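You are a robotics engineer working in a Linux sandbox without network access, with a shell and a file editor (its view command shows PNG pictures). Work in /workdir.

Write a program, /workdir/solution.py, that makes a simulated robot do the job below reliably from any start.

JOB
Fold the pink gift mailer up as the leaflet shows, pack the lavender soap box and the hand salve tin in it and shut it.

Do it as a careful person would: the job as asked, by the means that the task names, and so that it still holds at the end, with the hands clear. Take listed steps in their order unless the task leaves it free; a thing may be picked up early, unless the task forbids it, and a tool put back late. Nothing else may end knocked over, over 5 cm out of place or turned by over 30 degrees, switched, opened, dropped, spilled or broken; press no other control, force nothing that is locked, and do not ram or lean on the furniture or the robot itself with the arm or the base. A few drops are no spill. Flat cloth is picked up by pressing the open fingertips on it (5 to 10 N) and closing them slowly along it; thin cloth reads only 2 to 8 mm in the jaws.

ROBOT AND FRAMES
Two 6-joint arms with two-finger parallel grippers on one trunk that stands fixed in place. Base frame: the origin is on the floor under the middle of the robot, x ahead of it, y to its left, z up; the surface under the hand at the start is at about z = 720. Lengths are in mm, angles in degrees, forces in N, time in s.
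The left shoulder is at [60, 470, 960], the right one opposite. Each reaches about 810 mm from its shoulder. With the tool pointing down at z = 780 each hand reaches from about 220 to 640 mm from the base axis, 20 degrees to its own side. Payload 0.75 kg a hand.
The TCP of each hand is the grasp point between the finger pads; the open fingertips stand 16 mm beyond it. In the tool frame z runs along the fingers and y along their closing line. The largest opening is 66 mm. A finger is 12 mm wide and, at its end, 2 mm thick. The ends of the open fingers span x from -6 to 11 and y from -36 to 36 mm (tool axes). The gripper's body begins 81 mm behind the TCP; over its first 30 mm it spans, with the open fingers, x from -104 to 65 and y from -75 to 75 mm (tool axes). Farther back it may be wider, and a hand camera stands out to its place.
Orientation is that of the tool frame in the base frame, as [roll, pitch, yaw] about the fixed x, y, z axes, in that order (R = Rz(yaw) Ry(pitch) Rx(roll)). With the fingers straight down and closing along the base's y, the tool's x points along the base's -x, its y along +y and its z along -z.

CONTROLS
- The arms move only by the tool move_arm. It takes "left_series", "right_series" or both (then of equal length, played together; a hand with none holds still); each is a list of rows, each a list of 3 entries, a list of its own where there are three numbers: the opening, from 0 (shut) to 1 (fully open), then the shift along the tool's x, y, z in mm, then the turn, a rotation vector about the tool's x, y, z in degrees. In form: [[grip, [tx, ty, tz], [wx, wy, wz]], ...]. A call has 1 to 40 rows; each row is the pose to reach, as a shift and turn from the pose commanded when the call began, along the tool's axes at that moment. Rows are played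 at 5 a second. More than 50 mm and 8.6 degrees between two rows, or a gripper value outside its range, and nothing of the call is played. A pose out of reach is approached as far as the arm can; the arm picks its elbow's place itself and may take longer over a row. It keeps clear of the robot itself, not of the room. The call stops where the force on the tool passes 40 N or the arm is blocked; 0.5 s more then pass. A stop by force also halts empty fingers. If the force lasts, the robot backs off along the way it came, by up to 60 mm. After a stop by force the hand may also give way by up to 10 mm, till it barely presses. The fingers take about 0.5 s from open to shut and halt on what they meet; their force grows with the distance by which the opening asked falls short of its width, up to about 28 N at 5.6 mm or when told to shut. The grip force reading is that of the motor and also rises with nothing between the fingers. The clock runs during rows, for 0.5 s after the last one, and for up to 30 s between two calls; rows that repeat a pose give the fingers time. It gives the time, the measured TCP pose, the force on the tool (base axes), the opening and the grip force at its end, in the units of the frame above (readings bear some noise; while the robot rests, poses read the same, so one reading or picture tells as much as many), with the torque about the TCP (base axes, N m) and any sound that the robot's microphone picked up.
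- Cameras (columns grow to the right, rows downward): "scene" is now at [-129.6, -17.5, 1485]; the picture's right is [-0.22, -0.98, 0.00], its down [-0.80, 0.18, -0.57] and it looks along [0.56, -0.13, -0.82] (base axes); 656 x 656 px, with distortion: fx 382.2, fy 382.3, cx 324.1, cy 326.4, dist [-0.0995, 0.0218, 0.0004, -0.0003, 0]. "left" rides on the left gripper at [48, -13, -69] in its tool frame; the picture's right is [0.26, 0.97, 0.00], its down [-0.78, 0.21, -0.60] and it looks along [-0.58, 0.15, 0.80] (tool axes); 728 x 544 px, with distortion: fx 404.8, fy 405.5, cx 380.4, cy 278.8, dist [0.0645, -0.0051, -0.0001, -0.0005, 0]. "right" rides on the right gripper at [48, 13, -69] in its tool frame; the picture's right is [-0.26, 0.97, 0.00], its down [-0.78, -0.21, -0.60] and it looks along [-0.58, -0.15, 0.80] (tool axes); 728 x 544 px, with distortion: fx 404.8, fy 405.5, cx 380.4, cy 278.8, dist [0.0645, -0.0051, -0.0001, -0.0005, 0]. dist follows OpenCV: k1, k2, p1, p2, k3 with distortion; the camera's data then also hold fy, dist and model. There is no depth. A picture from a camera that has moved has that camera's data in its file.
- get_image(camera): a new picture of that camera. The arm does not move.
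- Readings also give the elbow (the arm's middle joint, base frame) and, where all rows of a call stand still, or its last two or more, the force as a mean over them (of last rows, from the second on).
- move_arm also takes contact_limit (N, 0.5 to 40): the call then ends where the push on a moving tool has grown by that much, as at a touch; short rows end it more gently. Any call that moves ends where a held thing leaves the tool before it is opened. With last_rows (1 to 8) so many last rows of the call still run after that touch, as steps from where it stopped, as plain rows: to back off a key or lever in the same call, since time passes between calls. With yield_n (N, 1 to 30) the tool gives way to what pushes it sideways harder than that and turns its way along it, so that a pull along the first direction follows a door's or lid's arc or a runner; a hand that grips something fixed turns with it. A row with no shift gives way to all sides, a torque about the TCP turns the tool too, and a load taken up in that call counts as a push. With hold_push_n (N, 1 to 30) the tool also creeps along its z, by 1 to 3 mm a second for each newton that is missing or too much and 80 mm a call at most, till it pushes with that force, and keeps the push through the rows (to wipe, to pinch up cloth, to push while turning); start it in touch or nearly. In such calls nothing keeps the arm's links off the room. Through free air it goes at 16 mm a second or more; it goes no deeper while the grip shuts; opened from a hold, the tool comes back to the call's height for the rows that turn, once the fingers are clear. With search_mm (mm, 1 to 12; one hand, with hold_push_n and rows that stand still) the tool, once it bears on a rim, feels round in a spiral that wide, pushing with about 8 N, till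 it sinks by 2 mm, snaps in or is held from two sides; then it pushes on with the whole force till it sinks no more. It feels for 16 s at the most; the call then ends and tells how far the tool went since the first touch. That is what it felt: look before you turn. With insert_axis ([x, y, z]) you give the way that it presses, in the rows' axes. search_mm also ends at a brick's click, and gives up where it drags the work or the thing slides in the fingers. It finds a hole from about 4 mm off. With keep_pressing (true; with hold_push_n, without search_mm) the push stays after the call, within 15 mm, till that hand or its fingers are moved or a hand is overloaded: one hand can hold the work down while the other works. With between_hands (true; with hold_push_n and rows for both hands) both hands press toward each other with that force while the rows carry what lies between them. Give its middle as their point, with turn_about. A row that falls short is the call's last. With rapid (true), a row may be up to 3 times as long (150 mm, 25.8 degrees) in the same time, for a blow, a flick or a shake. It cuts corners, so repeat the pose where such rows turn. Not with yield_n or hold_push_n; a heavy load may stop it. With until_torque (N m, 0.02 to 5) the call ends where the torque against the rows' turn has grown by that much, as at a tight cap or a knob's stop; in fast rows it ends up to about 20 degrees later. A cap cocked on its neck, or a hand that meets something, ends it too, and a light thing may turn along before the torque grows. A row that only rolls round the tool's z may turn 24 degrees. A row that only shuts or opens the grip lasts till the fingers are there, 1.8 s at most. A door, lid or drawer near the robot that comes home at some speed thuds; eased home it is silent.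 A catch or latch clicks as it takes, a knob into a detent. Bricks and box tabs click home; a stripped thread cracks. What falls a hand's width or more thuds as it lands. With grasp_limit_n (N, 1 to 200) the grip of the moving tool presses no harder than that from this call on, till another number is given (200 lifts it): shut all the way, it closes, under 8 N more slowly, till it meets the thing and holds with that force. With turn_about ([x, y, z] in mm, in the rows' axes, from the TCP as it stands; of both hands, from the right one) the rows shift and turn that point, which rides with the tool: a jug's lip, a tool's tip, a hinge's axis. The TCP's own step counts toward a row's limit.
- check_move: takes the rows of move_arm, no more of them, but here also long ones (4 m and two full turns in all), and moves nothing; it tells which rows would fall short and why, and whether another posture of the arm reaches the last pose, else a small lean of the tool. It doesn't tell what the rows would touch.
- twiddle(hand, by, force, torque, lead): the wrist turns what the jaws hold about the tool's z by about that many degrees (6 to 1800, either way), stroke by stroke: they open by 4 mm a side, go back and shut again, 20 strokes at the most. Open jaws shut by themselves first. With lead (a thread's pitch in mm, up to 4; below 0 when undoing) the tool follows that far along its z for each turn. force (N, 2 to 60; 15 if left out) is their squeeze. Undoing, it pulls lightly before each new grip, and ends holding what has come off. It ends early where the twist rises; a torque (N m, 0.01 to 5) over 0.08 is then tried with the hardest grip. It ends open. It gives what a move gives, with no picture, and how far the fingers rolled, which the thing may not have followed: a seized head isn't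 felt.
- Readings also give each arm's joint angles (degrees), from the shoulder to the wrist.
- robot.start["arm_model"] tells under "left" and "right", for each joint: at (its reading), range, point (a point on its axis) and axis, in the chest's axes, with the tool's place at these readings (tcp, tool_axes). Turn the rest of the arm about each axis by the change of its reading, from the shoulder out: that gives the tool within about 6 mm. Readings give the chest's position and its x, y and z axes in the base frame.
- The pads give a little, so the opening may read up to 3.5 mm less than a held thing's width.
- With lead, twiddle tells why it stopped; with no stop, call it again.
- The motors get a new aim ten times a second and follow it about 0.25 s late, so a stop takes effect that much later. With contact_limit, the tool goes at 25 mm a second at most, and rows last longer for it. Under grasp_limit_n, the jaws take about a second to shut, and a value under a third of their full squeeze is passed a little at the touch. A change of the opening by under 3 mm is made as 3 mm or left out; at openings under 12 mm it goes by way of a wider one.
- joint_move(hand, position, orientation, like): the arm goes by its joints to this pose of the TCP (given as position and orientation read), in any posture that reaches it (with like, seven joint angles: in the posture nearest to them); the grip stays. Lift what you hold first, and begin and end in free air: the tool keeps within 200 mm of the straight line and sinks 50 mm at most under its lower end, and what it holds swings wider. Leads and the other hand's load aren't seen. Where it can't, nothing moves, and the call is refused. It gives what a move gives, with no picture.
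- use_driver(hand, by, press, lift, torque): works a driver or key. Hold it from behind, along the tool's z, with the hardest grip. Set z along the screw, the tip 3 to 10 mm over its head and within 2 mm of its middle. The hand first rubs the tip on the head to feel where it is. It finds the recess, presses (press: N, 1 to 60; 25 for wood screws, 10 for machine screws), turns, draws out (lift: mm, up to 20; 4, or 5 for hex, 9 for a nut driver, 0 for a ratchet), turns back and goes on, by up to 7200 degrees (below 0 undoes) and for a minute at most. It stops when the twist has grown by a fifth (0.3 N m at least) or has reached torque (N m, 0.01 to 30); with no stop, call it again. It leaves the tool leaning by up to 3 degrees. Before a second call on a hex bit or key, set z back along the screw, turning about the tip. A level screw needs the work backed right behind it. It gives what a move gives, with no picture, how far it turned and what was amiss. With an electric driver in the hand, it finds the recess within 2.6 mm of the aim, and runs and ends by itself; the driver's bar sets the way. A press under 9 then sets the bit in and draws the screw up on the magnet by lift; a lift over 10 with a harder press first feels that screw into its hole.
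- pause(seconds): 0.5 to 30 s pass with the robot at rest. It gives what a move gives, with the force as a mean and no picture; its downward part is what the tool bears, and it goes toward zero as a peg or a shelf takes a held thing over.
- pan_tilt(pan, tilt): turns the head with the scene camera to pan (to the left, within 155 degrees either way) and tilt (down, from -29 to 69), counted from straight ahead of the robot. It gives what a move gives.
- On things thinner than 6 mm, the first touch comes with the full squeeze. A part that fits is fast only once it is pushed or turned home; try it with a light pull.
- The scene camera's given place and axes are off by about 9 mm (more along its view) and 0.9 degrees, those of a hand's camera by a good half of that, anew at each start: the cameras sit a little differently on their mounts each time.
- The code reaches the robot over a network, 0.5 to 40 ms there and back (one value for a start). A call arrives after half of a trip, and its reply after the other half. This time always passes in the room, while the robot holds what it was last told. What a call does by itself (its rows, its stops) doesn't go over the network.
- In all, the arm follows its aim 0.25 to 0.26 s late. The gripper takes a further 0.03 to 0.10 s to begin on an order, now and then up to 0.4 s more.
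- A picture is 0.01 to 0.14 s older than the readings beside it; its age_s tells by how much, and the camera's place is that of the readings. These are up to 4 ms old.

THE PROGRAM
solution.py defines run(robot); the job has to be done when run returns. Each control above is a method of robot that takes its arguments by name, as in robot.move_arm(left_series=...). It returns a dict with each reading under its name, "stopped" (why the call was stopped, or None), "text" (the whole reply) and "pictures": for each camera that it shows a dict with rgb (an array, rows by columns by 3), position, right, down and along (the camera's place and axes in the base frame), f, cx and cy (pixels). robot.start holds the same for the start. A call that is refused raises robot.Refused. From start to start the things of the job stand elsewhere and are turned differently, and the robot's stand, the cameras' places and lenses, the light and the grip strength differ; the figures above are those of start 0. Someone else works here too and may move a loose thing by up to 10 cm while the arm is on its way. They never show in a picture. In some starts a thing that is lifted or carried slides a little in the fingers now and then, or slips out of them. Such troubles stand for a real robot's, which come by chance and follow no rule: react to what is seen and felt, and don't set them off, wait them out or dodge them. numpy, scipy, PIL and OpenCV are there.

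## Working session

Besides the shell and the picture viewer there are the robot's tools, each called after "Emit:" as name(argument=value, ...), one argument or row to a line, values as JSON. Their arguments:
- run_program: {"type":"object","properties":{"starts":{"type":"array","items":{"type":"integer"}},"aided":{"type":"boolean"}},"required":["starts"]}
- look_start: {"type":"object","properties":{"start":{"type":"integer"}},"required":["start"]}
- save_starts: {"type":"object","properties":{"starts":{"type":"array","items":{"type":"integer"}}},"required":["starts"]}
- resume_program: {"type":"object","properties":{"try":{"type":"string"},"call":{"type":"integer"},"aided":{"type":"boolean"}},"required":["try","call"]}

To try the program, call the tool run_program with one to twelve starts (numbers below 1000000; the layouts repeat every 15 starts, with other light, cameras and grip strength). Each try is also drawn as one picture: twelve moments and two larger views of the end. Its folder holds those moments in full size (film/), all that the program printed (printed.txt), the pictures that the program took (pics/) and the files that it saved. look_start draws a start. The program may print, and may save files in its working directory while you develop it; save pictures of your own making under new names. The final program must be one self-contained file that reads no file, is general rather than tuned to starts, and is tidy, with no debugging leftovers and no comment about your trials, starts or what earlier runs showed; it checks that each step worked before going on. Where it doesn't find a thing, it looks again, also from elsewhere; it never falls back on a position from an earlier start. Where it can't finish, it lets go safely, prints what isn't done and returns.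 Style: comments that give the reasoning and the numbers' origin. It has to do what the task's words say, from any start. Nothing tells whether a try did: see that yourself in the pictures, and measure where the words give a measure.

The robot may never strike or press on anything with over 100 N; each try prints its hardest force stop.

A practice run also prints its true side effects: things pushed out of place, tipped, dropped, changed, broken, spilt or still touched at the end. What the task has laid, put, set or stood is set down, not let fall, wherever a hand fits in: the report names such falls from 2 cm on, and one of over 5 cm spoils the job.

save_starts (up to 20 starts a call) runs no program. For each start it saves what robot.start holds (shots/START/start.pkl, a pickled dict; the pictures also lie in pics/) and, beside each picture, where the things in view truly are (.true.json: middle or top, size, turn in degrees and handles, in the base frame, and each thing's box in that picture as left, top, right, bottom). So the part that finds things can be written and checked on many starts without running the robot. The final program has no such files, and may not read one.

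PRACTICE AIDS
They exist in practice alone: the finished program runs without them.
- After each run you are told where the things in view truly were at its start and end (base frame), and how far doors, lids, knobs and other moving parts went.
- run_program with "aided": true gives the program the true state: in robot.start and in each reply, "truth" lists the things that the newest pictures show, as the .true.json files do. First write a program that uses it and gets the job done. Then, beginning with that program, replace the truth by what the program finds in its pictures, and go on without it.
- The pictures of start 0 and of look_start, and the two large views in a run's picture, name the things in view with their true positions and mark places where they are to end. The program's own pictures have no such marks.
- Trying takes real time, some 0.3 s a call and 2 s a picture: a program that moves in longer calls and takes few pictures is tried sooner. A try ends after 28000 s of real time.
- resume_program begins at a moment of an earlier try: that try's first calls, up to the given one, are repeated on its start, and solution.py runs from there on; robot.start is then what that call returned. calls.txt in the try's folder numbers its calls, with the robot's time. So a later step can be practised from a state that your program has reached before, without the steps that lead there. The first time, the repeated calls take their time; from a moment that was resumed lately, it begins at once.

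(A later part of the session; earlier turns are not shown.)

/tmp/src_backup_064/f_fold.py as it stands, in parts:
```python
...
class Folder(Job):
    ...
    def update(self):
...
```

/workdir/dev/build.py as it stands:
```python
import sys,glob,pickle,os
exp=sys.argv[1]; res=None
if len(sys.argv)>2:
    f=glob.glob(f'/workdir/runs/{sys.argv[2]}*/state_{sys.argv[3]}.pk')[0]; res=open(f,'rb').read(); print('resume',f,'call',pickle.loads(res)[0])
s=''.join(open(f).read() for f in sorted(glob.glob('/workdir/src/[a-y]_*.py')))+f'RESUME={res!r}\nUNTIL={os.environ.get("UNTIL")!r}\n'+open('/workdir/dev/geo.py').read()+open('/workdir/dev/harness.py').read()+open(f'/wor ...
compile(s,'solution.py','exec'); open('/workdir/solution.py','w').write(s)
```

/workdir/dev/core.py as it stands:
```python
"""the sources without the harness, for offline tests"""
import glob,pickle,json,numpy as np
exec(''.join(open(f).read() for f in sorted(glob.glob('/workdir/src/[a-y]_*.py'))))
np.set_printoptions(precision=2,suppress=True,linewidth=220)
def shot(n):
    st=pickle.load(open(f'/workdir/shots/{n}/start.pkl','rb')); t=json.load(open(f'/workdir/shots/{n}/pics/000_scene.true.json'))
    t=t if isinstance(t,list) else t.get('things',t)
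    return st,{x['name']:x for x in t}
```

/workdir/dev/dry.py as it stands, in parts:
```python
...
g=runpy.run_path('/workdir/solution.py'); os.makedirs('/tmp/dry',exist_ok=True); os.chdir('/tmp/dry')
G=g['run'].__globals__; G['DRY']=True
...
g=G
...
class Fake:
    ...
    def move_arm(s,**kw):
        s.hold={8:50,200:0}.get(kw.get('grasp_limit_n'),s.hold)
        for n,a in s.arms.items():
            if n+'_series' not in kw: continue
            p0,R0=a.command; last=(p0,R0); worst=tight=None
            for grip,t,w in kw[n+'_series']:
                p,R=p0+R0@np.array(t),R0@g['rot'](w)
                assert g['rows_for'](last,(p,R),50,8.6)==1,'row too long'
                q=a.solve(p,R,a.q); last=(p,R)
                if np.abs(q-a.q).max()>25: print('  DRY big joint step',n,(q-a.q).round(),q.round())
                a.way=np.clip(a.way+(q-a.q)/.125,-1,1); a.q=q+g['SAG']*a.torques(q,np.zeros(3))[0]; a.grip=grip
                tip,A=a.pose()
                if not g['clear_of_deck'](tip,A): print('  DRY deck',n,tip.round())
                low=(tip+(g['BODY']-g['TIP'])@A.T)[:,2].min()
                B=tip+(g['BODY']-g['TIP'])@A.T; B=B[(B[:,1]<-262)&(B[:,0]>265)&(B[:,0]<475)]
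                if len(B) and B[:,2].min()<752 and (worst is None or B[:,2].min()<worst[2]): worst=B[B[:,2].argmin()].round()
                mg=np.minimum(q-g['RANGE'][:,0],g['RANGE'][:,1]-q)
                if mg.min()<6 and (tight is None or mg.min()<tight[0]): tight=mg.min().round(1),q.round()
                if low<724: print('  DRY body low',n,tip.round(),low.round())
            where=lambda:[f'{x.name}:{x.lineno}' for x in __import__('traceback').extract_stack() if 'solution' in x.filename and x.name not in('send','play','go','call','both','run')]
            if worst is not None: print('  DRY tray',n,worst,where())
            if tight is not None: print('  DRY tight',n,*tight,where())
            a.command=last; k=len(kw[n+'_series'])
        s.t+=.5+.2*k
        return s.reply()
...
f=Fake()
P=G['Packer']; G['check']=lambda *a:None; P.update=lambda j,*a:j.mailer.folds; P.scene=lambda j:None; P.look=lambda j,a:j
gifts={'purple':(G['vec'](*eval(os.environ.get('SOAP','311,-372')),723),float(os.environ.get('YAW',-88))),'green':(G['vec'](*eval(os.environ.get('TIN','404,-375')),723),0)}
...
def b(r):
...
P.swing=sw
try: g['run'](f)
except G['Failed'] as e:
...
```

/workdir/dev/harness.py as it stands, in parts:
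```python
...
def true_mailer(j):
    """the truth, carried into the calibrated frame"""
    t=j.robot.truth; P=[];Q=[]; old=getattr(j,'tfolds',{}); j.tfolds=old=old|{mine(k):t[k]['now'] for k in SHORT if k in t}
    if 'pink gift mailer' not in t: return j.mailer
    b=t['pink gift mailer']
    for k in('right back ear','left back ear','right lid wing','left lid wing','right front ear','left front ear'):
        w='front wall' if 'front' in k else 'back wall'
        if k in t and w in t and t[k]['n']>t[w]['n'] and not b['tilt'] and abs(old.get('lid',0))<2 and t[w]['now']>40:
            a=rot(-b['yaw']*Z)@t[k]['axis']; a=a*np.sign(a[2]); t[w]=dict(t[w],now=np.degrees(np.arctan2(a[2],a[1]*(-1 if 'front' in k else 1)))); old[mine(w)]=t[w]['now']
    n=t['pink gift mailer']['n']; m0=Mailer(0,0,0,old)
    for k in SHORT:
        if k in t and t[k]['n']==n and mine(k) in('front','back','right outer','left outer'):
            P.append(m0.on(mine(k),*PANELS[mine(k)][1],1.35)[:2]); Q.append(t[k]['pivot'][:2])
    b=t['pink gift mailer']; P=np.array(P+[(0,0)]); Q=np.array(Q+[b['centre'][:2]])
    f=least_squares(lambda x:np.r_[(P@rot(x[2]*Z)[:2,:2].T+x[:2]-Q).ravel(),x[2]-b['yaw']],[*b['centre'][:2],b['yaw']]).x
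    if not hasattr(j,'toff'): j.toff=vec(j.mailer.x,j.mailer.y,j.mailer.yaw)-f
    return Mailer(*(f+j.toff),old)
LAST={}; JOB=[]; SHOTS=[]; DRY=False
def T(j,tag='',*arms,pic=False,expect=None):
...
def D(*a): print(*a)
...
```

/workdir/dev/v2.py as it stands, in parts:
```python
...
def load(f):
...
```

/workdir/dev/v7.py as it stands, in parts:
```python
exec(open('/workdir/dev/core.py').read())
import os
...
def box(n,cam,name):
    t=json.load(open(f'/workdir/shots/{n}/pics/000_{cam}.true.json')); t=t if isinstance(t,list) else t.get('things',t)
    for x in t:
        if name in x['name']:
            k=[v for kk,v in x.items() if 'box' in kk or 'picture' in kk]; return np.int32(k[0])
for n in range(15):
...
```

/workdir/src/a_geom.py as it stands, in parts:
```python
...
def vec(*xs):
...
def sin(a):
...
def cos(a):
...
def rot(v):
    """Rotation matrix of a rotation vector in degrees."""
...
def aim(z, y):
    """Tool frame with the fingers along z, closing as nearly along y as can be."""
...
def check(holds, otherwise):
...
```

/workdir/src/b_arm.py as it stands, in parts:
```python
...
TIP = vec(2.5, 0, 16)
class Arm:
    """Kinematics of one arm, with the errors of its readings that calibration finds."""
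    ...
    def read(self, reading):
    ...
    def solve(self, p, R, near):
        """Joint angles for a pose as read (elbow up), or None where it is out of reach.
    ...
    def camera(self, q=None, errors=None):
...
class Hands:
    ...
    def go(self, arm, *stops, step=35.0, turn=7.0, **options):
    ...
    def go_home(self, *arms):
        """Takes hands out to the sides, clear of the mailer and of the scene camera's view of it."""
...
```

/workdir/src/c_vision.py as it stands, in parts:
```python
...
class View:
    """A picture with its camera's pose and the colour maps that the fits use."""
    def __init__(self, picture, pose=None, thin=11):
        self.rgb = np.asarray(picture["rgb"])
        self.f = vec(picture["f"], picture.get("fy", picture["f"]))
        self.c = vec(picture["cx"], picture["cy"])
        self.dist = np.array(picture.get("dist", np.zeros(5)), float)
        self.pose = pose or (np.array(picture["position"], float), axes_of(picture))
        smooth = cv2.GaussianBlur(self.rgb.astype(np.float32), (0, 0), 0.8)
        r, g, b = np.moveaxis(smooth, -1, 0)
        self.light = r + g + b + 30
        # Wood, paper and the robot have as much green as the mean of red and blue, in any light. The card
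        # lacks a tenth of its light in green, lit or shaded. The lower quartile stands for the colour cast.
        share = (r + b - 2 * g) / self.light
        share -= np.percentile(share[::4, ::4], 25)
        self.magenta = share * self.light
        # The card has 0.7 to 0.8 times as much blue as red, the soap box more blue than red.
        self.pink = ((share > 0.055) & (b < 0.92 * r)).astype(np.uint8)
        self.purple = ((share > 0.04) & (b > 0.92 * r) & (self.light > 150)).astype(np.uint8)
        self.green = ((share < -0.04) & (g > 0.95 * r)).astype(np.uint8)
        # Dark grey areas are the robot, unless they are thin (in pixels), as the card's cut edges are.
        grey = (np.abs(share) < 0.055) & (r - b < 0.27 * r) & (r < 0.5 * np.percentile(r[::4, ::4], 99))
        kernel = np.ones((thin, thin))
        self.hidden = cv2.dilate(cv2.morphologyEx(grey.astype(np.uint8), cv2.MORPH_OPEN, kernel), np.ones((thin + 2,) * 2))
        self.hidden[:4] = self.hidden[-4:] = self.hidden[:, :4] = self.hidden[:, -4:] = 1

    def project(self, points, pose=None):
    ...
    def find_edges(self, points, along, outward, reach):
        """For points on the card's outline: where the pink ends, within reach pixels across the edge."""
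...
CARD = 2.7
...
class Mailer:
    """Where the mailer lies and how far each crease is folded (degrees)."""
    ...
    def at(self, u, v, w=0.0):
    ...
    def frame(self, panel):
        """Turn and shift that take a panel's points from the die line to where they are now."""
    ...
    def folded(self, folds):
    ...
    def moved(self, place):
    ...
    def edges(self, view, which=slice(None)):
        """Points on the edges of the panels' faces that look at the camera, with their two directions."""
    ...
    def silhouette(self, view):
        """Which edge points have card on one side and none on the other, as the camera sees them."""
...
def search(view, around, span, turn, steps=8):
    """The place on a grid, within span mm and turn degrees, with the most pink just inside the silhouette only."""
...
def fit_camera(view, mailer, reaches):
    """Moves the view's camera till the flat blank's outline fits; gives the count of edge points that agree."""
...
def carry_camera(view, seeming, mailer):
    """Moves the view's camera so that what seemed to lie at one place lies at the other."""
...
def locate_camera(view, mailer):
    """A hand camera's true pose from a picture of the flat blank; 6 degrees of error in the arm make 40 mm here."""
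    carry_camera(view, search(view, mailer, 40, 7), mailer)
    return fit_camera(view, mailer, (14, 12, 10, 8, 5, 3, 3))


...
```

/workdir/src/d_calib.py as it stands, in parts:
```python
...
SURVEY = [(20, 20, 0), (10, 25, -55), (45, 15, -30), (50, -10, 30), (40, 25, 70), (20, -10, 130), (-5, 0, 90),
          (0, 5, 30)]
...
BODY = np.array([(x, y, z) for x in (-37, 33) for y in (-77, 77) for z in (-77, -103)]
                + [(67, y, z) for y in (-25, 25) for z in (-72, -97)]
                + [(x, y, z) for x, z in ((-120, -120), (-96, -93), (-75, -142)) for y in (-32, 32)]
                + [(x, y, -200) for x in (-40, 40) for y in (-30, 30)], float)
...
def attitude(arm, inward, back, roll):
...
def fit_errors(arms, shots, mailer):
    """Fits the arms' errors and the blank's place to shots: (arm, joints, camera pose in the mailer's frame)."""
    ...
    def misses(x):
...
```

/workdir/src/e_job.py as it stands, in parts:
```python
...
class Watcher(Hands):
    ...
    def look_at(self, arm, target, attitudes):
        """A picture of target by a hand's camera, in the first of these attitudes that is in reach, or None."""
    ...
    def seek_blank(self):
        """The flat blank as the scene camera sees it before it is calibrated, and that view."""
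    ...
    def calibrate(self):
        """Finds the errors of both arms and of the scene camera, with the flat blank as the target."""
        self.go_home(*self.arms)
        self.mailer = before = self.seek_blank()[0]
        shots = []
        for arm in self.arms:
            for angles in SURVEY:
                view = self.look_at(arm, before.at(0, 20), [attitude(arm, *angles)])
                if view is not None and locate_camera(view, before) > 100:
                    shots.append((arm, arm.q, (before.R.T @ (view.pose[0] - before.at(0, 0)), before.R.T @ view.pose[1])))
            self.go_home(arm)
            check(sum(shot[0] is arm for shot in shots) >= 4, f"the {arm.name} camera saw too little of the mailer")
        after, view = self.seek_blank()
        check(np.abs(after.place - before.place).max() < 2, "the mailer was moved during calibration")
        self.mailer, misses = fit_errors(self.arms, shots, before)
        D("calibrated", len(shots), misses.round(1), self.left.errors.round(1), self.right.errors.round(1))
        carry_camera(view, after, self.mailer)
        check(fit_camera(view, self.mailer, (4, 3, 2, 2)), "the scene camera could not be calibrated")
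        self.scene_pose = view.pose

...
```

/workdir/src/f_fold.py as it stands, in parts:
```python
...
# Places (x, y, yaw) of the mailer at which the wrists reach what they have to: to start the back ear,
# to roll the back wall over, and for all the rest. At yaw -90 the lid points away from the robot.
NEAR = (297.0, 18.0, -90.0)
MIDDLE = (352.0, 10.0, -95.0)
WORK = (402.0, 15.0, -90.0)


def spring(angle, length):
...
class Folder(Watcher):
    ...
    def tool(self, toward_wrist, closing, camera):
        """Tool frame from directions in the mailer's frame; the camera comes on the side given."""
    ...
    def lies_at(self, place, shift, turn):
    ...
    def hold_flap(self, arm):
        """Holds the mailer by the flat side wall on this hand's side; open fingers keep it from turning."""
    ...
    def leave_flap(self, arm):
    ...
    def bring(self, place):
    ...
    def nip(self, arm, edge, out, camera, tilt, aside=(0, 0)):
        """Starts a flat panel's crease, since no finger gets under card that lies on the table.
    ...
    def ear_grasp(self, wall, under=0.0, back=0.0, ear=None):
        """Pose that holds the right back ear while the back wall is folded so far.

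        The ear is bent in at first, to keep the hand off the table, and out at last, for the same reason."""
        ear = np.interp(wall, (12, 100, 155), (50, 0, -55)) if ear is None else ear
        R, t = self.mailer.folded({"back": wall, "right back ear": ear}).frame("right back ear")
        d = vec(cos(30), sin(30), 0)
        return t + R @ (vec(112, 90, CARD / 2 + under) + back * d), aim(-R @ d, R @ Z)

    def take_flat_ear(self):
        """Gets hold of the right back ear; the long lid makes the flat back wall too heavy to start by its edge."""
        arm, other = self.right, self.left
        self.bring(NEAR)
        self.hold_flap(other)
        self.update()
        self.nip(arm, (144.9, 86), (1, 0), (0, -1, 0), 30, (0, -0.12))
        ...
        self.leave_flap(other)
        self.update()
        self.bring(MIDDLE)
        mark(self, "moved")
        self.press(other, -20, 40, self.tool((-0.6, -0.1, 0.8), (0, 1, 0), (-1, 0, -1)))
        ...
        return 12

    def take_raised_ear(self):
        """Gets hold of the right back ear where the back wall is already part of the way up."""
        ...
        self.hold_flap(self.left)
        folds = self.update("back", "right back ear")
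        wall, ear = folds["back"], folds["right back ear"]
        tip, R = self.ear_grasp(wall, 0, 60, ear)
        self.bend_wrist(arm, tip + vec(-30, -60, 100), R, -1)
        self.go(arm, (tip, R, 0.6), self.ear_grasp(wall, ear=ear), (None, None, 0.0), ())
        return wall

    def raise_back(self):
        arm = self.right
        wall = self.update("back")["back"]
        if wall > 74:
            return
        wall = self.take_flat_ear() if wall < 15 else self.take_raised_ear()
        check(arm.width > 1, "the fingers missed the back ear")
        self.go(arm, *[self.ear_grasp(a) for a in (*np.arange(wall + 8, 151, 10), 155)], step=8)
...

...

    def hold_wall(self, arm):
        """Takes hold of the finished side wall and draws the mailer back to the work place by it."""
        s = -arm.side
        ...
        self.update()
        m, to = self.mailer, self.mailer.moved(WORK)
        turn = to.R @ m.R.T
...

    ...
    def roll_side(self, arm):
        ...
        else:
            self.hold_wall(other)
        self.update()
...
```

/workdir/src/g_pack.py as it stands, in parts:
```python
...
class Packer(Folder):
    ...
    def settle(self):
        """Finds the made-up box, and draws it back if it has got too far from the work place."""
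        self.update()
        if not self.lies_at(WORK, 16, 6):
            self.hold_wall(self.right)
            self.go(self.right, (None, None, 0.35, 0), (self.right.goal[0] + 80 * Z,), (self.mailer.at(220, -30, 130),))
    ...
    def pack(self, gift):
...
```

```bash
cd /workdir && sed -i "s/k=\[v for kk,v in x.items() if 'box' in kk or 'picture' in kk\]; return np.int32(k\[0\])/return np.int32(x['box']) if 'box' in x else None/" dev/v7.py && python3 dev/v7.py
```

```text
0 | s card [0.75, 1.07] soap [0.87, 1.06] sh [0.14] | l card [0.73, 0.76] | r card None soap None sh None
1 | s card [0.75, 0.8] soap [0.87, 1.05] sh [0.12] | l card [0.77, 0.79] | r card [0.66, 1.03] soap [0.91, 1.02] sh [0.17]
2 | s card [0.73, 0.77] soap [0.88, 1.04] sh [0.12] | l card [0.76, 0.77] | r card [0.77, 0.78]
3 | s card [0.79, 0.84] soap [0.91, 1.13] sh [0.14] | l card [0.74, 0.75] | r card [0.69, 1.08] soap [0.93, 1.06] sh [0.18]
4 | s card [0.77, 0.8] soap [0.87, 1.06] sh [0.13] | l card [0.76, 0.78] | r card [0.77, 1.26] soap None sh None
5 | s card [0.75, 0.8] soap [0.87, 1.06] sh [0.13] | l card [0.7, 0.71] | r card [0.72, 0.73]
6 | s card [0.77, 0.8] soap [0.88, 1.05] sh [0.12] | l card [0.74, 0.75] | r card [0.8, 1.3] soap None sh None
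7 | s card [0.81, 0.83] soap [0.92, 1.14] sh [0.12] | l card [0.73, 0.78] | r card None
8 | s card [0.79, 0.82] soap [0.9, 1.1] sh [0.13] | l card [0.83, 0.85] | r card [0.82, 1.32] soap [1.08, 1.29] sh [0.17]
9 | s card [0.7, 0.73] soap [0.86, 1.01] sh [0.12] | l card [0.73, 0.74] | r card [0.7, 1.13] soap [0.98, 1.11] sh [0.18]
10 | s card [0.7, 0.73] soap [0.86, 1.02] sh [0.13] | l card [0.71, 0.72] | r card None
11 | s card [0.7, 0.73] soap [0.87, 1.03] sh [0.14] | l card None | r card [0.7, 1.08] soap [0.92, 1.06] sh [0.17]
12 | s card [0.69, 0.74] soap [0.85, 0.96] sh [0.12] | l card [0.73, 0.75] | r card [0.75, 1.17] soap [0.98, 1.15] sh [0.17]
13 | s card [0.76, 0.82] soap [0.88, 1.04] sh [0.13] | l card [0.75, 0.76] | r card [0.73, 1.14] soap None sh None
14 | s card [0.73, 0.76] soap [0.87, 1.03] sh [0.12] | l card [0.72, 0.74] | r card [0.75, 1.19] soap [1.01, 1.18] sh [0.17]
```

```bash
cd /workdir && python3 - <<'E'
import re
p='src/c_vision.py'; s=open(p).read()
s=s.replace('''        # lacks a tenth of its light in green, lit or shaded. The lower quartile stands for the colour cast.
        share = (r + b - 2 * g) / self.light
        share -= np.percentile(share[::4, ::4], 25)
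''','''        # lacks a tenth of its light in green, lit or shaded. The lower quartile stands for the colour cast,
        # unless the card fills the picture.
        share = (r + b - 2 * g) / self.light
        share -= min(np.percentile(share[::4, ::4], 25), 0.01)
''')
s=s.replace('''        # The card has 0.7 to 0.8 times as much blue as red, the soap box more blue than red.
        self.pink = ((share > 0.055) & (b < 0.92 * r)).astype(np.uint8)
''','''        # The card has 0.7 to 0.85 times as much blue as red, the soap box about as much or more.
        # Where the red is overexposed, half as much of the card's colour shows.
        self.pink = ((share > np.where(r > 245, 0.025, 0.055)) & (b < 0.92 * r)).astype(np.uint8)
''')
s=s.replace('''        # Dark grey areas are the robot, unless they are thin (in pixels), as the card's cut edges are.
        grey = (np.abs(share) < 0.055) & (r - b < 0.27 * r) & (r < 0.5 * np.percentile(r[::4, ::4], 99))
''','''        # Black and dark grey areas are the robot, unless they are thin (in pixels), as the card's cut edges are.
        white = np.percentile(r[::4, ::4], 99)
        grey = (np.abs(share) < 0.055) & (r - b < 0.27 * r) & (r < 0.5 * white) | (r < 0.28 * white)
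''')
s=s.replace('''    """A hand camera's true pose from a picture of the flat blank; 6 degrees of error in the arm make 40 mm here."""
    carry_camera(view, search(view, mailer, 40, 7), mailer)
    return fit_camera(view, mailer, (14, 12, 10, 8, 5, 3, 3))
''','''    """A hand camera's true pose in the mailer's frame, from a picture of the flat blank, or None.

    Before calibration, the errors of the arm and of the scene camera add up to 80 mm and 14 degrees."""
    told, best = view.pose, (100, None)
    for span, turn in (0, 0), (40, 7), (80, 14):
        view.pose = told
        if span:
            carry_camera(view, search(view, mailer, span, turn, 10), mailer)
        good = fit_camera(view, mailer, (14, 12, 10, 8, 5, 3, 3))
        if good > best[0]:
            best = good, (mailer.R.T @ (view.pose[0] - mailer.at(0, 0)), mailer.R.T @ view.pose[1])
    return best[1]
''')
open(p,'w').write(s)
p='src/d_calib.py'; s=open(p).read()
open(p,'w').write(s)
p='src/e_job.py'; s=open(p).read()
old=s[s.index("        shots = []\n"):s.index("        carry_camera(view, after")]
new='''        survey = []
        for arm in self.arms:
            for angles in SURVEY:
                view = self.look_at(arm, before.at(0, 20), [attitude(arm, *angles)])
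                if view is not None:
                    survey.append((arm, arm.q, view))
            self.go_home(arm)
        after, scene = self.seek_blank()
        check(np.abs(after.place - before.place).max() < 2, "the mailer was moved during calibration")
        # Pictures that cannot be matched at first often can once the larger errors are known.
        for _ in range(2):
            shots = []
            for arm, q, view in survey:
                view.pose = arm.camera(q)
                pose = locate_camera(view, self.mailer)
                shots += [(arm, q, pose)] if pose else []
            check(shots, "the hands' cameras did not find the mailer")
            self.mailer, misses = fit_errors(self.arms, shots, self.mailer)
        D("calibrated", len(survey), len(shots), misses.round(1), self.left.errors.round(1), self.right.errors.round(1))
        for arm in self.arms:
            agreeing = sum(shot[0] is arm and miss < 2 for shot, miss in zip(shots, misses))
            check(agreeing >= 4, f"the {arm.name} camera saw too little of the mailer")
'''
s=s.replace(old,new).replace('''        carry_camera(view, after, self.mailer)
        check(fit_camera(view, self.mailer, (4, 3, 2, 2)), "the scene camera could not be calibrated")
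        self.scene_pose = view.pose''','''        carry_camera(scene, after, self.mailer)
        check(fit_camera(scene, self.mailer, (4, 3, 2, 2)), "the scene camera could not be calibrated")
        self.scene_pose = scene.pose''')
open(p,'w').write(s)
E
cat > dev/v5.py <<'E'
exec(open('/workdir/dev/core.py').read())
import sys,time
rng=np.random.default_rng(0)
for f in sorted(sum((glob.glob(f'/workdir/runs/{r}*/p0[0-3]*_[lr]*.pkl') for r in sys.argv[1:]),[])):
    d=pickle.load(open(f,'rb'))
    if not d.get('mailer') or any(d['mailer'][3].values()): continue
    m=Mailer(*d['mailer']); v=View(d['pic'],d['pose']); t0=time.time(); p=locate_camera(v,m); dt=time.time()-t0
    if p is None: print(f[-27:],None); continue
    v.pose=(m.at(*p[0]),m.R@p[1]); pts,al,o=m.edges(v,m.silhouette(v)); seen,found,edge,nn=v.find_edges(pts,al,o,3); miss=((v.project(pts)-edge)*nn).sum(1)
    ok=[]
    for k in range(4):
        v.pose=d['pose']; q=locate_camera(v,m.moved(m.place+rng.uniform(-1,1,3)*(30,30,3))); ok.append(None if q is None else round(float(np.linalg.norm(q[0]-p[0])),1))
    print(f[-27:],seen.sum(),found.sum(),(found&(abs(miss)<.7)).sum(),ok,f'{dt:.1f}')
E
python3 dev/v5.py 066 062 020
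```

```text
ns/020_start5/p006_left.pkl 164 164 153 [0.0, 0.0, 0.0, 0.0] 0.5
ns/020_start5/p008_left.pkl 194 194 184 [0.0, 0.4, 0.0, 0.0] 0.5
ns/020_start5/p010_left.pkl 212 212 210 [0.0, 0.0, 0.0, 0.0] 0.5
ns/020_start5/p012_left.pkl 202 202 197 [0.0, 0.0, 0.0, 0.0] 0.4
ns/020_start5/p014_left.pkl 181 180 174 [0.2, 0.2, 0.0, 0.0] 0.4
ns/020_start5/p016_left.pkl 194 194 188 [0.0, 0.0, 0.0, 0.0] 0.4
s/020_start5/p019_right.pkl 153 153 150 [0.1, 0.0, 0.0, 0.0] 0.5
s/020_start5/p021_right.pkl 147 147 145 [0.0, 0.0, 0.0, 0.0] 0.4
s/020_start5/p023_right.pkl 146 145 137 [0.0, 0.0, 0.0, 0.0] 0.4
s/020_start5/p025_right.pkl 200 198 192 [0.0, 0.0, 0.0, 0.0] 0.4
s/020_start5/p027_right.pkl 180 168 157 [0.0, 0.0, 0.0, 0.1] 0.4
s/020_start5/p029_right.pkl 141 141 139 [0.0, 0.0, 0.0, 0.1] 0.4
s/020_start5/p031_right.pkl 219 218 209 [0.0, 0.0, 0.0, 0.0] 0.4
ns/062_start2/p006_left.pkl 162 162 156 [0.0, 0.0, 0.0, 0.0] 0.5
ns/062_start2/p008_left.pkl 135 134 127 [0.0, 0.0, 0.0, 0.0] 0.4
ns/062_start2/p010_left.pkl 207 205 199 [0.0, 0.0, 0.0, 0.0] 0.4
ns/062_start2/p012_left.pkl 163 163 157 [0.1, 0.1, 0.2, 0.0] 0.4
ns/062_start2/p014_left.pkl 160 160 159 [0.0, 0.0, 0.0, 0.0] 0.4
ns/062_start2/p016_left.pkl 203 202 192 [0.3, 0.2, 0.2, 0.2] 0.5
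s/062_start2/p019_right.pkl 151 151 139 [0.0, 0.0, 0.0, 0.0] 0.4
s/062_start2/p021_right.pkl 161 161 153 [0.2, 0.0, 0.0, 0.2] 0.4
s/062_start2/p023_right.pkl 233 233 229 [0.1, 0.0, 0.1, 0.0] 0.4
s/062_start2/p025_right.pkl 167 167 162 [0.0, 0.1, 0.1, 0.0] 0.5
s/062_start2/p027_right.pkl 211 211 204 [0.0, 0.0, 0.0, 0.0] 0.5
s/062_start2/p029_right.pkl 216 216 211 [0.1, 0.1, 0.1, 0.1] 0.4
ns/066_start0/p007_left.pkl 169 169 164 [0.0, 0.0, 0.0, 0.0] 0.4
ns/066_start0/p009_left.pkl 184 176 162 [0.0, 0.1, 0.0, 0.1] 0.5
ns/066_start0/p011_left.pkl 244 217 211 [0.0, 0.0, 0.0, 0.0] 0.4
ns/066_start0/p013_left.pkl 156 155 154 [0.2, 0.1, 0.3, 0.2] 0.4
ns/066_start0/p015_left.pkl 188 162 140 [0.3, 0.4, 0.1, 0.2] 0.4
ns/066_start0/p017_left.pkl 197 193 187 [0.1, 0.1, 0.2, 0.1] 0.4
s/066_start0/p020_right.pkl 148 147 143 [0.0, 0.0, 0.0, 0.0] 0.4
s/066_start0/p022_right.pkl 154 154 148 [0.0, 0.0, 0.0, 0.0] 0.5
s/066_start0/p024_right.pkl 160 159 142 [0.2, 0.1, 0.1, 0.1] 0.4
s/066_start0/p026_right.pkl 207 201 195 [0.1, 0.0, 0.0, 0.0] 0.5
s/066_start0/p028_right.pkl 177 171 161 [0.2, 0.0, 0.2, 0.0] 0.4
s/066_start0/p030_right.pkl 145 145 143 [0.0, 0.1, 0.0, 0.0] 0.5
s/066_start0/p032_right.pkl 200 199 192 [0.0, 0.0, 0.2, 0.0] 0.5
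ns/066_start0/p039_left.pkl 167 167 163 [0.0, 0.0, 0.0, 0.0] 0.5
```

```bash
cd /workdir && cat > dev/k1.py <<'E'
exec(open('/workdir/dev/core.py').read())
st,_=shot(0); arm=Arm('right',st)
def grasp(m,wall,ang,under=0,ear=None):
    ear = np.interp(wall, (12, 100, 155), (50, 0, -55)) if ear is None else ear
    R, t = m.folded({"back": wall, "right back ear": ear}).frame("right back ear")
    d = vec(cos(ang), sin(ang), 0)
    return t + R @ (vec(112, 90, CARD / 2 + under)), aim(-R @ d, R @ Z)
for place in [(352,10,-95),(352,10,-102),(340,10,-95),(340,10,-102),(352,30,-95),(352,-10,-95),(365,10,-102)]:
  for ang in (30,22):
    m=Mailer(*place); print(place,ang)
    for w in (12,30,60,100,155):
        tip,R=grasp(m,w,ang); q=arm.solve(tip-R@TIP,R,-1); print('   ',w,None if q is None else q.round().astype(int),end='')
    print()
E
python3 dev/k1.py
```

```text
(352, 10, -95) 30
    12 [  29   51   79 -130  -60  169]    30 [  30   44   96 -114  -44  137]    60 [ 31  41 112 -76 -40  70]    100 [ 31  42 117 -60 -48   9]    155 [  44   33  112 -118  -14    8]
(352, 10, -95) 22
    12 [  30   46   89 -125  -48  164]    30 [ 31  41 104 -98 -37 122]    60 [ 31  42 116 -59 -46  54]    100 [ 29  47 116 -59 -59   5]    155 [  41   35  108 -119  -24    6]
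(352, 10, -102) 30
    12 [  29   46   90 -124  -52  167]    30 [  31   40  105 -104  -38  132]    60 [ 33  38 119 -60 -38  60]    100 [ 35  40 124 -45 -49   1]    155 [  48   31  115 -113   -7   11]
(352, 10, -102) 22
    12 [  31   42   98 -118  -41  161]    30 [ 33  38 112 -84 -32 114]    60 [ 34  40 123 -44 -47  46]    100 [ 32  45 123 -46 -60  -2]    155 [  43   32  113 -111  -18    6]
(340, 10, -95) 30
    12 [  30   50   83 -129  -58  168]    30 [  31   42   99 -112  -43  135]    60 [ 32  40 114 -73 -40  67]    100 [ 32  42 120 -58 -49   7]    155 [  46   32  114 -114  -12    4]
(340, 10, -95) 22
    12 [  31   45   92 -123  -47  162]    30 [ 32  40 106 -95 -36 120]    60 [ 32  42 118 -57 -47  52]    100 [ 30  46 119 -57 -60   3]    155 [  42   34  110 -117  -23    4]
(340, 10, -102) 30
    12 [  30   45   93 -123  -51  166]    30 [  32   39  108 -101  -37  130]    60 [ 34  37 121 -57 -39  58]    100 [ 36  40 126 -43 -50  -1]    155 [  49   30  117 -105   -6    5]
(340, 10, -102) 22
    12 [  32   41  101 -116  -40  159]    30 [ 34  37 114 -80 -32 111]    60 [ 35  40 125 -42 -48  44]    100 [ 33  45 125 -44 -61  -4]    155 [  44   32  115 -108  -17    3]
(352, 30, -95) 30
    12 [  31   53   76 -130  -60  172]    30 [  32   45   93 -114  -43  140]    60 [ 33  42 109 -75 -39  72]    100 [ 34  43 115 -59 -47  10]    155 [  46   35  108 -126  -14   17]
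(352, 30, -95) 22
    12 [  32   48   85 -126  -48  167]    30 [ 33  42 101 -98 -36 125]    60 [ 33  43 113 -58 -45  55]    100 [ 32  48 114 -57 -57   6]    155 [  43   36  105 -123  -24   12]
(352, -10, -95) 30
    12 [  27   50   83 -130  -60  166]    30 [  28   42   99 -113  -45  134]    60 [ 28  40 114 -77 -42  68]    100 [ 28  42 120 -62 -50   8]    155 [  42   31  115 -111  -14   -2]
(352, -10, -95) 22
    12 [  28   45   91 -125  -49  161]    30 [ 29  40 106 -97 -38 119]    60 [ 28  42 118 -61 -48  53]    100 [ 26  46 118 -62 -60   4]    155 [  38   33  111 -116  -25    1]
(365, 10, -102) 30
    12 [  29   48   87 -126  -53  169]    30 [  30   41  102 -106  -39  134]    60 [ 32  39 116 -63 -38  63]    100 [ 33  41 122 -48 -48   3]    155 [  46   32  113 -119   -9   16]
(365, 10, -102) 22
    12 [  30   44   95 -120  -43  163]    30 [ 32  39 109 -87 -32 117]    60 [ 33  41 120 -47 -46  48]    100 [ 31  46 121 -48 -59   0]    155 [  42   34  111 -115  -19    9]
```

```bash
cd /workdir && python3 - <<'E'
p='src/f_fold.py'; s=open(p).read()
s=s.replace('''        The ear is bent in at first, to keep the hand off the table, and out at last, for the same reason."""''','''        The ear is bent in at first, to keep the hand off the table, and out at last, for the same reason.
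        At first the hand is also rolled ahead by 11 degrees, which keeps the wrist inside its range."""''')
s=s.replace('''back * d), aim(-R @ d, R @ Z)
''','''back * d), aim(-R @ d, R @ Z) @ rot(np.interp(wall, (12, 50), (-11, 0)) * Z)
''')
old=s[s.index("    def take_flat_ear"):s.index("        self.bring(MIDDLE)\n        mark")]
new='''    def start_back_ear(self):
        arm, other = self.right, self.left
        self.bring(NEAR)
        self.hold_flap(other)
        self.update()
        self.nip(arm, (144.9, 86), (1, 0), (0, -1, 0), 30, (0, -0.12))
        self.go(arm, (arm.goal[0] + vec(0, -60, 60),))
        self.leave_flap(other)
        check(self.update("right back ear")["right back ear"] > 9, "the back ear still lies flat")

    def take_low_ear(self):
        """Gets hold of the right back ear; the long lid makes the flat back wall too heavy to start by its edge."""
        arm, other = self.right, self.left
'''
s=s.replace(old,new)
s=s.replace('''        wall = self.update("back")["back"]
        if wall > 74:
            return
        wall = self.take_flat_ear() if wall < 15 else self.take_raised_ear()
''','''        folds = self.update("back", "right back ear")
        wall, ear = folds["back"], folds["right back ear"]
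        if wall > 74:
            return
        if wall < 15 and ear < 9:
            self.start_back_ear()
        wall = self.take_low_ear() if wall < 15 and ear < 40 else self.take_raised_ear()
''')
open(p,'w').write(s)
p='dev/harness.py'; s=open(p).read()
s=s.replace("if not hasattr(j,'toff'): j.toff=vec(j.mailer.x,j.mailer.y,j.mailer.yaw)-f","if not hasattr(j,'toff'):\n        if j.scene_pose is None: return j.mailer\n        j.toff=vec(j.mailer.x,j.mailer.y,j.mailer.yaw)-f")
open(p,'w').write(s)
p='dev/dry.py'; s=open(p).read()
s=s.replace("P.update=lambda j,*a:j.mailer.folds;","P.update=lambda j,*a:j.mailer.folds;")
open(p,'w').write(s)
E
python3 dev/build.py e40 062 cal && python3 dev/dry.py -q; sed -n '/def ear_grasp/,/def start_back/p' src/f_fold.py
```

```text
resume /workdir/runs/062_start2/state_cal.pk call 31
   press left h 0.0 slant 0.0 F [0. 0. 0.]
MARK moved call 51 t 51.3
   press left h 0.0 slant 5.3 F [0. 0. 0.]
   press left h 0.0 slant -0.0 F [0. 0. 0.]
MARK back call 71 t 88.00000000000001
   press left h 0.0 slant -0.0 F [0. 0. 0.]
MARK front call 94 t 143.1
   press left h -0.0 slant -0.0 F [0. 0. 0.]
  DRY tray right [ 416. -263.  751.] ['attempt:1542', 'fold_ears:1150', 'fold_ear:1139']
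MARK rears call 105 t 168.4
   press right h 0.0 slant 0.0 F [0. 0. 0.]
MARK lears call 116 t 202.30000000000004
   press left h 0.0 slant -0.0 F [0. 0. 0.]
  DRY swing left ['rail/left wing:5', 'rail/left wing:7', 'rail/lid:5', 'rail/lid:7', 'rail/tuck:5', 'rail/tuck:6'] ['roll_side:1254', 'press:907']
   press left h -0.0 slant -4.1 F [0. 0. 0.]
  DRY big joint step right [  7.  -1.   5.  27.  -2. -16.] [ 45.  19. 138. 145.  24.  20.]
  DRY tray right [ 357. -322.  750.] ['attempt:1542', 'roll_side:1257', 'raise_side:1208']
MARK right call 151 t 294.5000000000001
MARK left call 182 t 373.5000000000002
   lavender soap box at u 387.0 v -91.0 skew 1.00
   lavender soap box shift 0.0 [ 311. -372.  723.] -88
   lavender soap box at u -28.0 v -5.0 skew 0.00
MARK soap call 193 t 398.6000000000002
   hand salve tin at u 390.0 v 2.0 skew 0.00
   hand salve tin shift 0.0 [ 404. -375.  723.] 0
   hand salve tin at u 31.0 v -5.0 skew 0.00
MARK tin call 204 t 423.3000000000001
MARK rwing call 212 t 449.5000000000001
MARK lwing call 220 t 480.70000000000016
  DRY swing left ['f-/left wing:5', 'f-/left wing:6', 'f-/left wing:7', 'f-/left wing:8'] ['shut:1487', 'press:907']
   press left h -0.0 slant 0.0 F [0. 0. 0.]
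MARK flaps call 230 t 503.6000000000002
   lid 90
MARK shut call 241 t 537.6000000000001
dry ok, time 542
    def ear_grasp(self, wall, under=0.0, back=0.0, ear=None):
        """Pose that holds the right back ear while the back wall is folded so far.

        The ear is bent in at first, to keep the hand off the table, and out at last, for the same reason.
        At first the hand is also rolled ahead by 11 degrees, which keeps the wrist inside its range."""
        ear = np.interp(wall, (12, 100, 155), (50, 0, -55)) if ear is None else ear
        R, t = self.mailer.folded({"back": wall, "right back ear": ear}).frame("right back ear")
        d = vec(cos(30), sin(30), 0)
        return t + R @ (vec(112, 90, CARD / 2 + under) + back * d), aim(-R @ d, R @ Z) @ rot(np.interp(wall, (12, 50), (-11, 0)) * Z)

    def start_back_ear(self):
```

```bash
cd /workdir && python3 - <<'E'
p='dev/dry.py'; s=open(p).read()
s=s.replace("try: g['run'](f)","""if 'MC' in os.environ:
    import io,contextlib,collections,traceback
    fails=collections.Counter(); G['mark']=lambda *a:None; P.swing=_sw; G['T']=lambda *a,**k:None
    n0=int(os.environ['MC'])
    for seed in range(n0,n0+int(os.environ.get('N',20))):
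        rng=np.random.default_rng(seed); f=Fake(); j=b(f); U=lambda *s:rng.uniform(-1,1,len(s))*s
        gifts.update(purple=(G['vec'](*(U(25,38)+(323,-382)),723),rng.uniform(0,180)),green=(G['vec'](*(U(22,48)+(412,-355)),723),0))
        for a in j.arms: a.errors=rng.normal(size=17)*G['ERROR_SIZES']*np.r_[1,1,1,1,1,2,np.ones(11)]; a.goal=a.pose()
        j.mailer=j.mailer.moved(U(28,38,38)+(327,-15,-91)); _d=P.drag
        def drag(j,place): _d(j,place); j.mailer=j.mailer.moved(place+U(5.6,5.6,3.4))
        P.drag=drag; _h=P.hold_wall
        def hw(j,a): _h(j,a); j.mailer=j.mailer.moved(j.mailer.place+U(5,5,3))
        P.hold_wall=hw; _c=P.close_side
        def cs(j,a): _c(j,a); j.mailer=j.mailer.moved(j.mailer.place+U(8,8,4))
        P.close_side=cs; out=io.StringIO()
        for name,step,*args in G['steps_of'](j)[1:]:
            try:
                with contextlib.redirect_stdout(out): step(*args)
            except G['Failed'] as e:
                tb=e.__traceback__; w=[f'{x.name}:{x.lineno}' for x in traceback.extract_tb(tb)][1:-1]
                while tb.tb_next: tb=tb.tb_next
                l=tb.tb_frame.f_locals; a=l.get('arm',l.get('self')); q=a.solve(l['tip']-l['R']@G['TIP'],l['R'],l.get('near',1)) if 'R' in l else None
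                print(seed,name,e,w,j.mailer.place,q,a.errors[:6]); break
        for l in out.getvalue().split('\\n'):
            if 'DRY' in l: fails[' '.join(l.split()[1:3])+' '+(l[l.index("['"):] if "['" in l else '')]+=1
        P.drag=_d; P.hold_wall=_h; P.close_side=_c
    for k,v in sorted(fails.items()): print(v,k)
    sys.exit()
try: g['run'](f)""")
open(p,'w').write(s)
E
time MC=0 N=24 python3 dev/dry.py 2>&1 | cut -c1-250
```

```text
2 packing the soap the right hand cannot reach [401.  46. 737.] ['pack:1380', 'put:57', 'put_in:1365', 'go:302', 'play:281'] [405.1  18.3 -91.9] [ 62.5  65.6  41.6 -19.9  65.2  71.6] [ 0.3  0.4 -1.   2.   3.1 -4.9]
4 packing the soap the right hand cannot reach [398.  48. 734.] ['pack:1380', 'put:57', 'put_in:1366', 'go:302', 'play:281'] [402.8  20.3 -91.3] [ 62.8  65.9  41.5 -19.9  64.9  71.4] [ 0.4 -0.1  1.5 -4.6 -0.  -2.7]
12 packing the soap the right hand cannot reach [406.  50. 737.] ['pack:1380', 'put:57', 'put_in:1365', 'go:302', 'play:281'] [410.3  21.9 -91.5] [  62.2   67.6   37.5  160.5  -67.  -109.8] [-0.5 -0.1 -0.6 -1.5 -0.4 -2.2]
15 shutting the lid the right hand cannot reach [504.   8. 962.] ['shut:1494', 'reach:321'] [409.3  24.2 -86.9] None [-1.5 -1.6  0.2  1.7  2.2 -1.8]
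18 shutting the lid the right hand cannot reach [503.   5. 962.] ['shut:1494', 'reach:321'] [407.5  19.3 -85.6] None [-0.8  0.1  0.2 -0.2 -0.   2.1]
22 packing the soap the right hand cannot reach [403.  49. 737.] ['pack:1380', 'put:57', 'put_in:1365', 'go:302', 'play:281'] [407.2  21.1 -90.7] [  62.5   66.3   40.3  160.4  -65.4 -109.9] [ 0.8 -0.1 -0.6 -1.9  3.   0.5]
23 shutting the lid the right hand cannot reach [496.   1. 962.] ['shut:1494', 'reach:321'] [400.7  14.2 -85. ] None [-0.6  0.1 -1.3  0.1  2.  -2.3]
69 big joint 
44 body low 
5 deck left 
28 deck right 
1 tight left ['raise_back:1051', 'start_back_ear:1002', 'hold_flap:919', 'press:907']
2 tight left ['raise_back:1051', 'start_back_ear:1002', 'hold_flap:919', 'press:908']
2 tight left ['raise_back:1051', 'start_back_ear:1002', 'hold_flap:919', 'press:913']
2 tight left ['raise_back:1051', 'start_back_ear:1006', 'leave_flap:922', 'let_go:335']
1 tight right ['pack:1380', 'pick:1347']
1 tight right ['pack:1380', 'pick:1350']
9 tight right ['pack:1380', 'put_in:1365']
11 tight right ['pack:1380', 'put_in:1366']
11 tight right ['pack:1380', 'put_in:1370']
16 tight right ['raise_back:1051', 'start_back_ear:1004', 'nip:980']
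16 tight right ['raise_back:1051', 'start_back_ear:1004', 'nip:984']
9 tight right ['raise_front:1093', 'nip:980']
9 tight right ['raise_front:1093', 'nip:984']
1 tight right ['raise_front:1096']
1 tight right ['raise_front:1097']
1 tight right ['raise_front:1099']
2 tight right ['raise_front:1105']
4 tight right ['raise_front:1106']
3 tight right ['raise_front:1109']
1 tight right ['shut:1494']
1 tray right ['fold_ears:1146', 'hold_flap:919', 'press:908']
1 tray right ['fold_ears:1146', 'hold_flap:919', 'press:913']
16 tray right ['fold_ears:1150', 'fold_ear:1135']
19 tray right ['fold_ears:1150', 'fold_ear:1139']
1 tray right ['fold_ears:1151', 'leave_flap:922', 'let_go:335']
1 tray right ['raise_back:1051', 'start_back_ear:1001', 'bring:949', 'drag:934']
1 tray right ['raise_back:1051', 'start_back_ear:1001', 'bring:949', 'drag:939']
3 tray right ['raise_back:1052', 'take_low_ear:1022']
5 tray right ['raise_back:1052', 'take_low_ear:1023']
1 tray right ['raise_back:1054']
1 tray right ['raise_back:1062']
8 tray right ['roll_side:1257', 'raise_side:1207']
17 tray right ['roll_side:1257', 'raise_side:1208']
9 tray right ['roll_side:1257', 'raise_side:1211']
real	0m51.683s
user	0m51.790s
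sys	0m0.071s
```

```bash
cd /workdir && python3 - <<'E'
p='src/f_fold.py'; s=open(p).read()
s=s.replace('''# to roll the back wall over, and for all the rest. At yaw -90 the lid points away from the robot.
''','''# to roll the back wall over, for the other walls, and to pack. At yaw -90 the lid points away from the robot.
''').replace('''WORK = (402.0, 15.0, -90.0)
''','''WORK = (402.0, 15.0, -90.0)
PACK = (385.0, -15.0, -90.0)
''')
s=s.replace('''    def hold_wall(self, arm):
        """Takes hold of the finished side wall and draws the mailer back to the work place by it."""''','''    def hold_wall(self, arm, place):
        """Takes hold of a finished side wall and draws the mailer to a place by it."""''').replace("self.mailer.moved(WORK)","self.mailer.moved(place)").replace("self.hold_wall(other)","self.hold_wall(other, WORK)")
open(p,'w').write(s)
p='src/g_pack.py'; s=open(p).read()
s=s.replace("draws it back if it has got too far from the work place","draws it to the packing place if it lies too far from there").replace("self.lies_at(WORK, 16, 6)","self.lies_at(PACK, 16, 6)").replace("self.hold_wall(self.right)","self.hold_wall(self.right, PACK)")
open(p,'w').write(s)
p='dev/dry.py'; s=open(p).read()
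s=s.replace("def hw(j,a): _h(j,a); j.mailer=j.mailer.moved(j.mailer.place+U(5,5,3))","def hw(j,a,p): _h(j,a,p); j.mailer=j.mailer.moved(j.mailer.place+U(8,8,4))")
s=s.replace("""            p0,R0=a.command; last=(p0,R0); worst=tight=None
""","""            p0,R0=a.command; last=(p0,R0); worst=tight=None
            where=lambda:[f'{x.name}:{x.lineno}' for x in __import__('traceback').extract_stack() if 'solution' in x.filename and x.name not in('send','play','go','call','both','run','attempt')]
""").replace("(q-a.q).round(),q.round())","(q-a.q).round(),q.round(),where())").replace("print('  DRY deck',n,tip.round())","print('  DRY deck',n,tip.round(),where())").replace("tip.round(),low.round())","low.round(),tip.round(),where())")
s=s.replace("""fails[' '.join(l.split()[1:3])+' '+(l[l.index("['"):] if "['" in l else '')]+=1""","""fails.setdefault(' '.join(l.split()[1:3])+' '+l[l.index("['"):],[]).append(' '.join(l[:l.index("['")].split()[3:]))""").replace("fails=collections.Counter();","fails={};").replace("for k,v in sorted(fails.items()): print(v,k)","for k,v in sorted(fails.items()): print(len(v),k.replace(\"'\",''),min(v))")
open(p,'w').write(s)
E
python3 dev/build.py e40 062 cal >/dev/null; MC=0 N=30 python3 dev/dry.py 2>&1 | cut -c1-250
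```

```text
26 packing the soap the right hand cannot reach [ 325. -394.  755.] ['pack:1381', 'put:58', 'put_in:1363', 'go:302', 'play:281'] [390.4 -23.  -92.3] [ 16.6  24.7 121.5  -1.   53.8 178.3] [-0.8  0.8  0.9  1.  -1.8 -6.1]
29 the right wall the right hand cannot reach [310. -54. 768.] ['roll_side:1257', 'square_walls:1181', 'go:302', 'play:281'] [398.4  11.4 -93.1] [ 57.2  30.  124.2 167.6  19.    7.7] [ 3.   0.3  0.2 -5.5 -2.5  6.6]
16 big joint [pack:1381, pick:1348] step right [ -0. 4. -1. -29. -3. 29.] [ 20. 4. 154. -38. -0. 45.]
22 big joint [pack:1381, put_in:1363] step right [ -0. -7. 0. -32. -6. 32.] [ 26. 12. 152. 130. 5. -134.]
45 big joint [roll_side:1257, square_walls:1181] step left [ 7. -1. 5. 26. -1. -15.] [ 42. 18. 143. 140. 26. 16.]
13 body low [fold_ears:1151, fold_ear:1136] left 722.0 [443. 91. 704.]
6 body low [fold_ears:1151, fold_ear:1140] left 723.0 [431. 101. 704.]
14 body low [raise_back:1055] right 721.0 [ 400. -110. 725.]
15 body low [raise_back:1061] right 721.0 [ 400. -110. 725.]
6 body low [raise_back:1063] right 722.0 [ 385. -120. 731.]
12 deck left [roll_side:1257, square_walls:1181] [294. 148. 794.]
2 deck right [raise_front:1097] [278. 59. 755.]
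4 deck right [raise_front:1098] [279. 60. 738.]
22 deck right [roll_side:1257, square_walls:1181] [ 290. -115. 788.]
3 deck right [roll_side:1257, square_walls:1182] [ 300. -105. 789.]
1 tight left [raise_back:1052, start_back_ear:1003, hold_flap:920, press:908] 3.2 [ 32. 33. 134. 109. 39. -172.]
2 tight left [raise_back:1052, start_back_ear:1003, hold_flap:920, press:909] 1.7 [ 32. 35. 134. 111. 39. -173.]
2 tight left [raise_back:1052, start_back_ear:1003, hold_flap:920, press:914] 1.7 [ 32. 35. 134. 111. 39. -173.]
2 tight left [raise_back:1052, start_back_ear:1007, leave_flap:923, let_go:335] 1.7 [ 32. 35. 134. 111. 39. -173.]
2 tight right [pack:1381, pick:1339] 2.5 [ 15. 20. 117. 0. 64. -172.]
3 tight right [pack:1381, pick:1348] 2.3 [ 15. 28. 123. 0. 49. -173.]
3 tight right [pack:1381, pick:1351] 2.3 [ 15. 28. 123. 0. 49. -173.]
2 tight right [pack:1381, put_in:1363] 1.8 [ 18. 13. 146. 170. 2. -173.]
18 tight right [raise_back:1052, start_back_ear:1005, nip:981] 2.3 [ 57. 68. 41. -20. 90. 57.]
18 tight right [raise_back:1052, start_back_ear:1005, nip:985] 2.3 [ 57. 68. 41. -20. 90. 57.]
9 tight right [raise_front:1094, nip:981] 3.4 [ 50. 67. 43. 24. 96. 129.]
9 tight right [raise_front:1094, nip:985] 3.4 [ 50. 67. 43. 24. 96. 129.]
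3 tight right [raise_front:1097] 2.9 [ 70. 63. 49. -13. 69. 172.]
3 tight right [raise_front:1098] 2.8 [ 70. 64. 48. -13. 68. 172.]
3 tight right [raise_front:1100] 3.6 [ 69. 64. 47. -13. 69. 171.]
4 tight right [raise_front:1106] 3.3 [ 65. 64. 45. -25. 67. 172.]
6 tight right [raise_front:1107] 3.5 [ 65. 64. 44. -25. 67. 171.]
6 tight right [raise_front:1110] 3.0 [ 65. 64. 45. -25. 67. 172.]
1 tray right [fold_ears:1147, hold_flap:920, press:909] [ 406. -263. 749.]
1 tray right [fold_ears:1147, hold_flap:920, press:914] [ 406. -263. 749.]
22 tray right [fold_ears:1151, fold_ear:1136] [ 363. -262. 750.]
25 tray right [fold_ears:1151, fold_ear:1140] [ 359. -274. 752.]
1 tray right [fold_ears:1152, leave_flap:923, let_go:335] [ 406. -263. 749.]
1 tray right [raise_back:1052, start_back_ear:1002, bring:950, drag:935] [ 306. -283. 746.]
1 tray right [raise_back:1052, start_back_ear:1002, bring:950, drag:940] [ 319. -269. 745.]
3 tray right [raise_back:1053, take_low_ear:1023] [ 427. -276. 747.]
7 tray right [raise_back:1053, take_low_ear:1024] [ 427. -262. 751.]
1 tray right [raise_back:1055] [ 408. -263. 750.]
1 tray right [raise_back:1063] [ 370. -276. 752.]
9 tray right [roll_side:1258, raise_side:1208] [ 366. -337. 749.]
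21 tray right [roll_side:1258, raise_side:1209] [ 339. -325. 750.]
10 tray right [roll_side:1258, raise_side:1212] [ 364. -320. 749.]
```

```bash
cd /workdir && cat > dev/k1.py <<'E'
exec(open('/workdir/dev/core.py').read())
st,_=shot(0)
print([(int(shot(n)[1]['lavender soap box']['yaw'])) for n in range(15)])
class J(Folder):
    def __init__(s): pass
j=J(); j.mailer=m=Mailer(*WORK)
for name in('right','left'):
  arm=Arm(name,st); s=-arm.side
  for side,fr in ((.9,-.4),(.9,-.15),(.9,0),(.5,-.4),(.3,-.3),(1.3,-.2)):
    R=j.tool((side*s,fr,1),(.4*s,.9,0),(-s,0,1)); print(name,side,fr,end=' ')
    for p in((150*s,-90,75),(70*s,-85,48),(70*s,-63,48)):
        tip=m.at(*p); q=arm.solve(tip-R@TIP,R,1); print(q.round().astype(int),int((tip+(BODY-TIP)@R.T)[:,0].min()),end=' ')
    print()
E
python3 dev/k1.py
```

```text
[-76, -87, -93, -46, -87, -88, -63, -60, -96, -84, -92, -84, -86, -77, -86]
right 0.9 -0.4 [ 46  19 138 144  24  19] 196 [ 55  30 123 155  19  15] 201 [ 52  32 120 147  18  22] 223 
right 0.9 -0.15 [ 40  20 133 106  27  51] 213 [ 49  31 119 111  22  55] 218 [ 47  33 115 103  23  61] 240 
right 0.9 0 [ 37  22 129  89  32  65] 226 [ 46  32 115  92  27  71] 231 [ 44  34 112  86  29  75] 253 
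right 0.5 -0.4 [  54   17  132 -125    1  -66] 190 [  60   29  116  -59    6 -126] 195 [  57   30  113  -38    5 -149] 217 
right 0.3 -0.3 [  55   18  124  -14   16 -177] 196 [  61   30  108  -18   21 -168] 201 [  58   32  105  -14   22 -174] 223 
right 1.3 -0.2 [ 36  25 136 120  41  30] 213 [ 47  34 123 129  36  31] 218 [ 44  36 119 123  35  36] 240 
left 0.9 -0.4 [ 41  17 142 140  27  19] 196 [ 52  28 129 153  23  15] 201 [ 48  29 125 145  22  20] 223 
left 0.9 -0.15 [ 35  19 137 104  30  48] 213 [ 46  29 124 113  25  49] 218 [ 43  30 120 105  25  55] 240 
left 0.9 0 [ 32  20 133  88  34  61] 226 [ 43  30 120  94  29  65] 231 [ 41  32 116  88  31  70] 253 
left 0.5 -0.4 [ 50  14 137 167   3  -1] 190 [ 58  26 122 -98   4 -89] 195 [  55   27  119  -64    2 -125] 217 
left 0.3 -0.3 [ 52  15 129 -11  13 178] 196 [  59   27  114  -18   17 -169] 201 [  56   29  111  -14   18 -176] 223 
left 1.3 -0.2 [ 31  24 140 117  43  28] 213 [ 43  33 127 128  39  29] 218 [ 40  34 124 122  38  33] 240 
```

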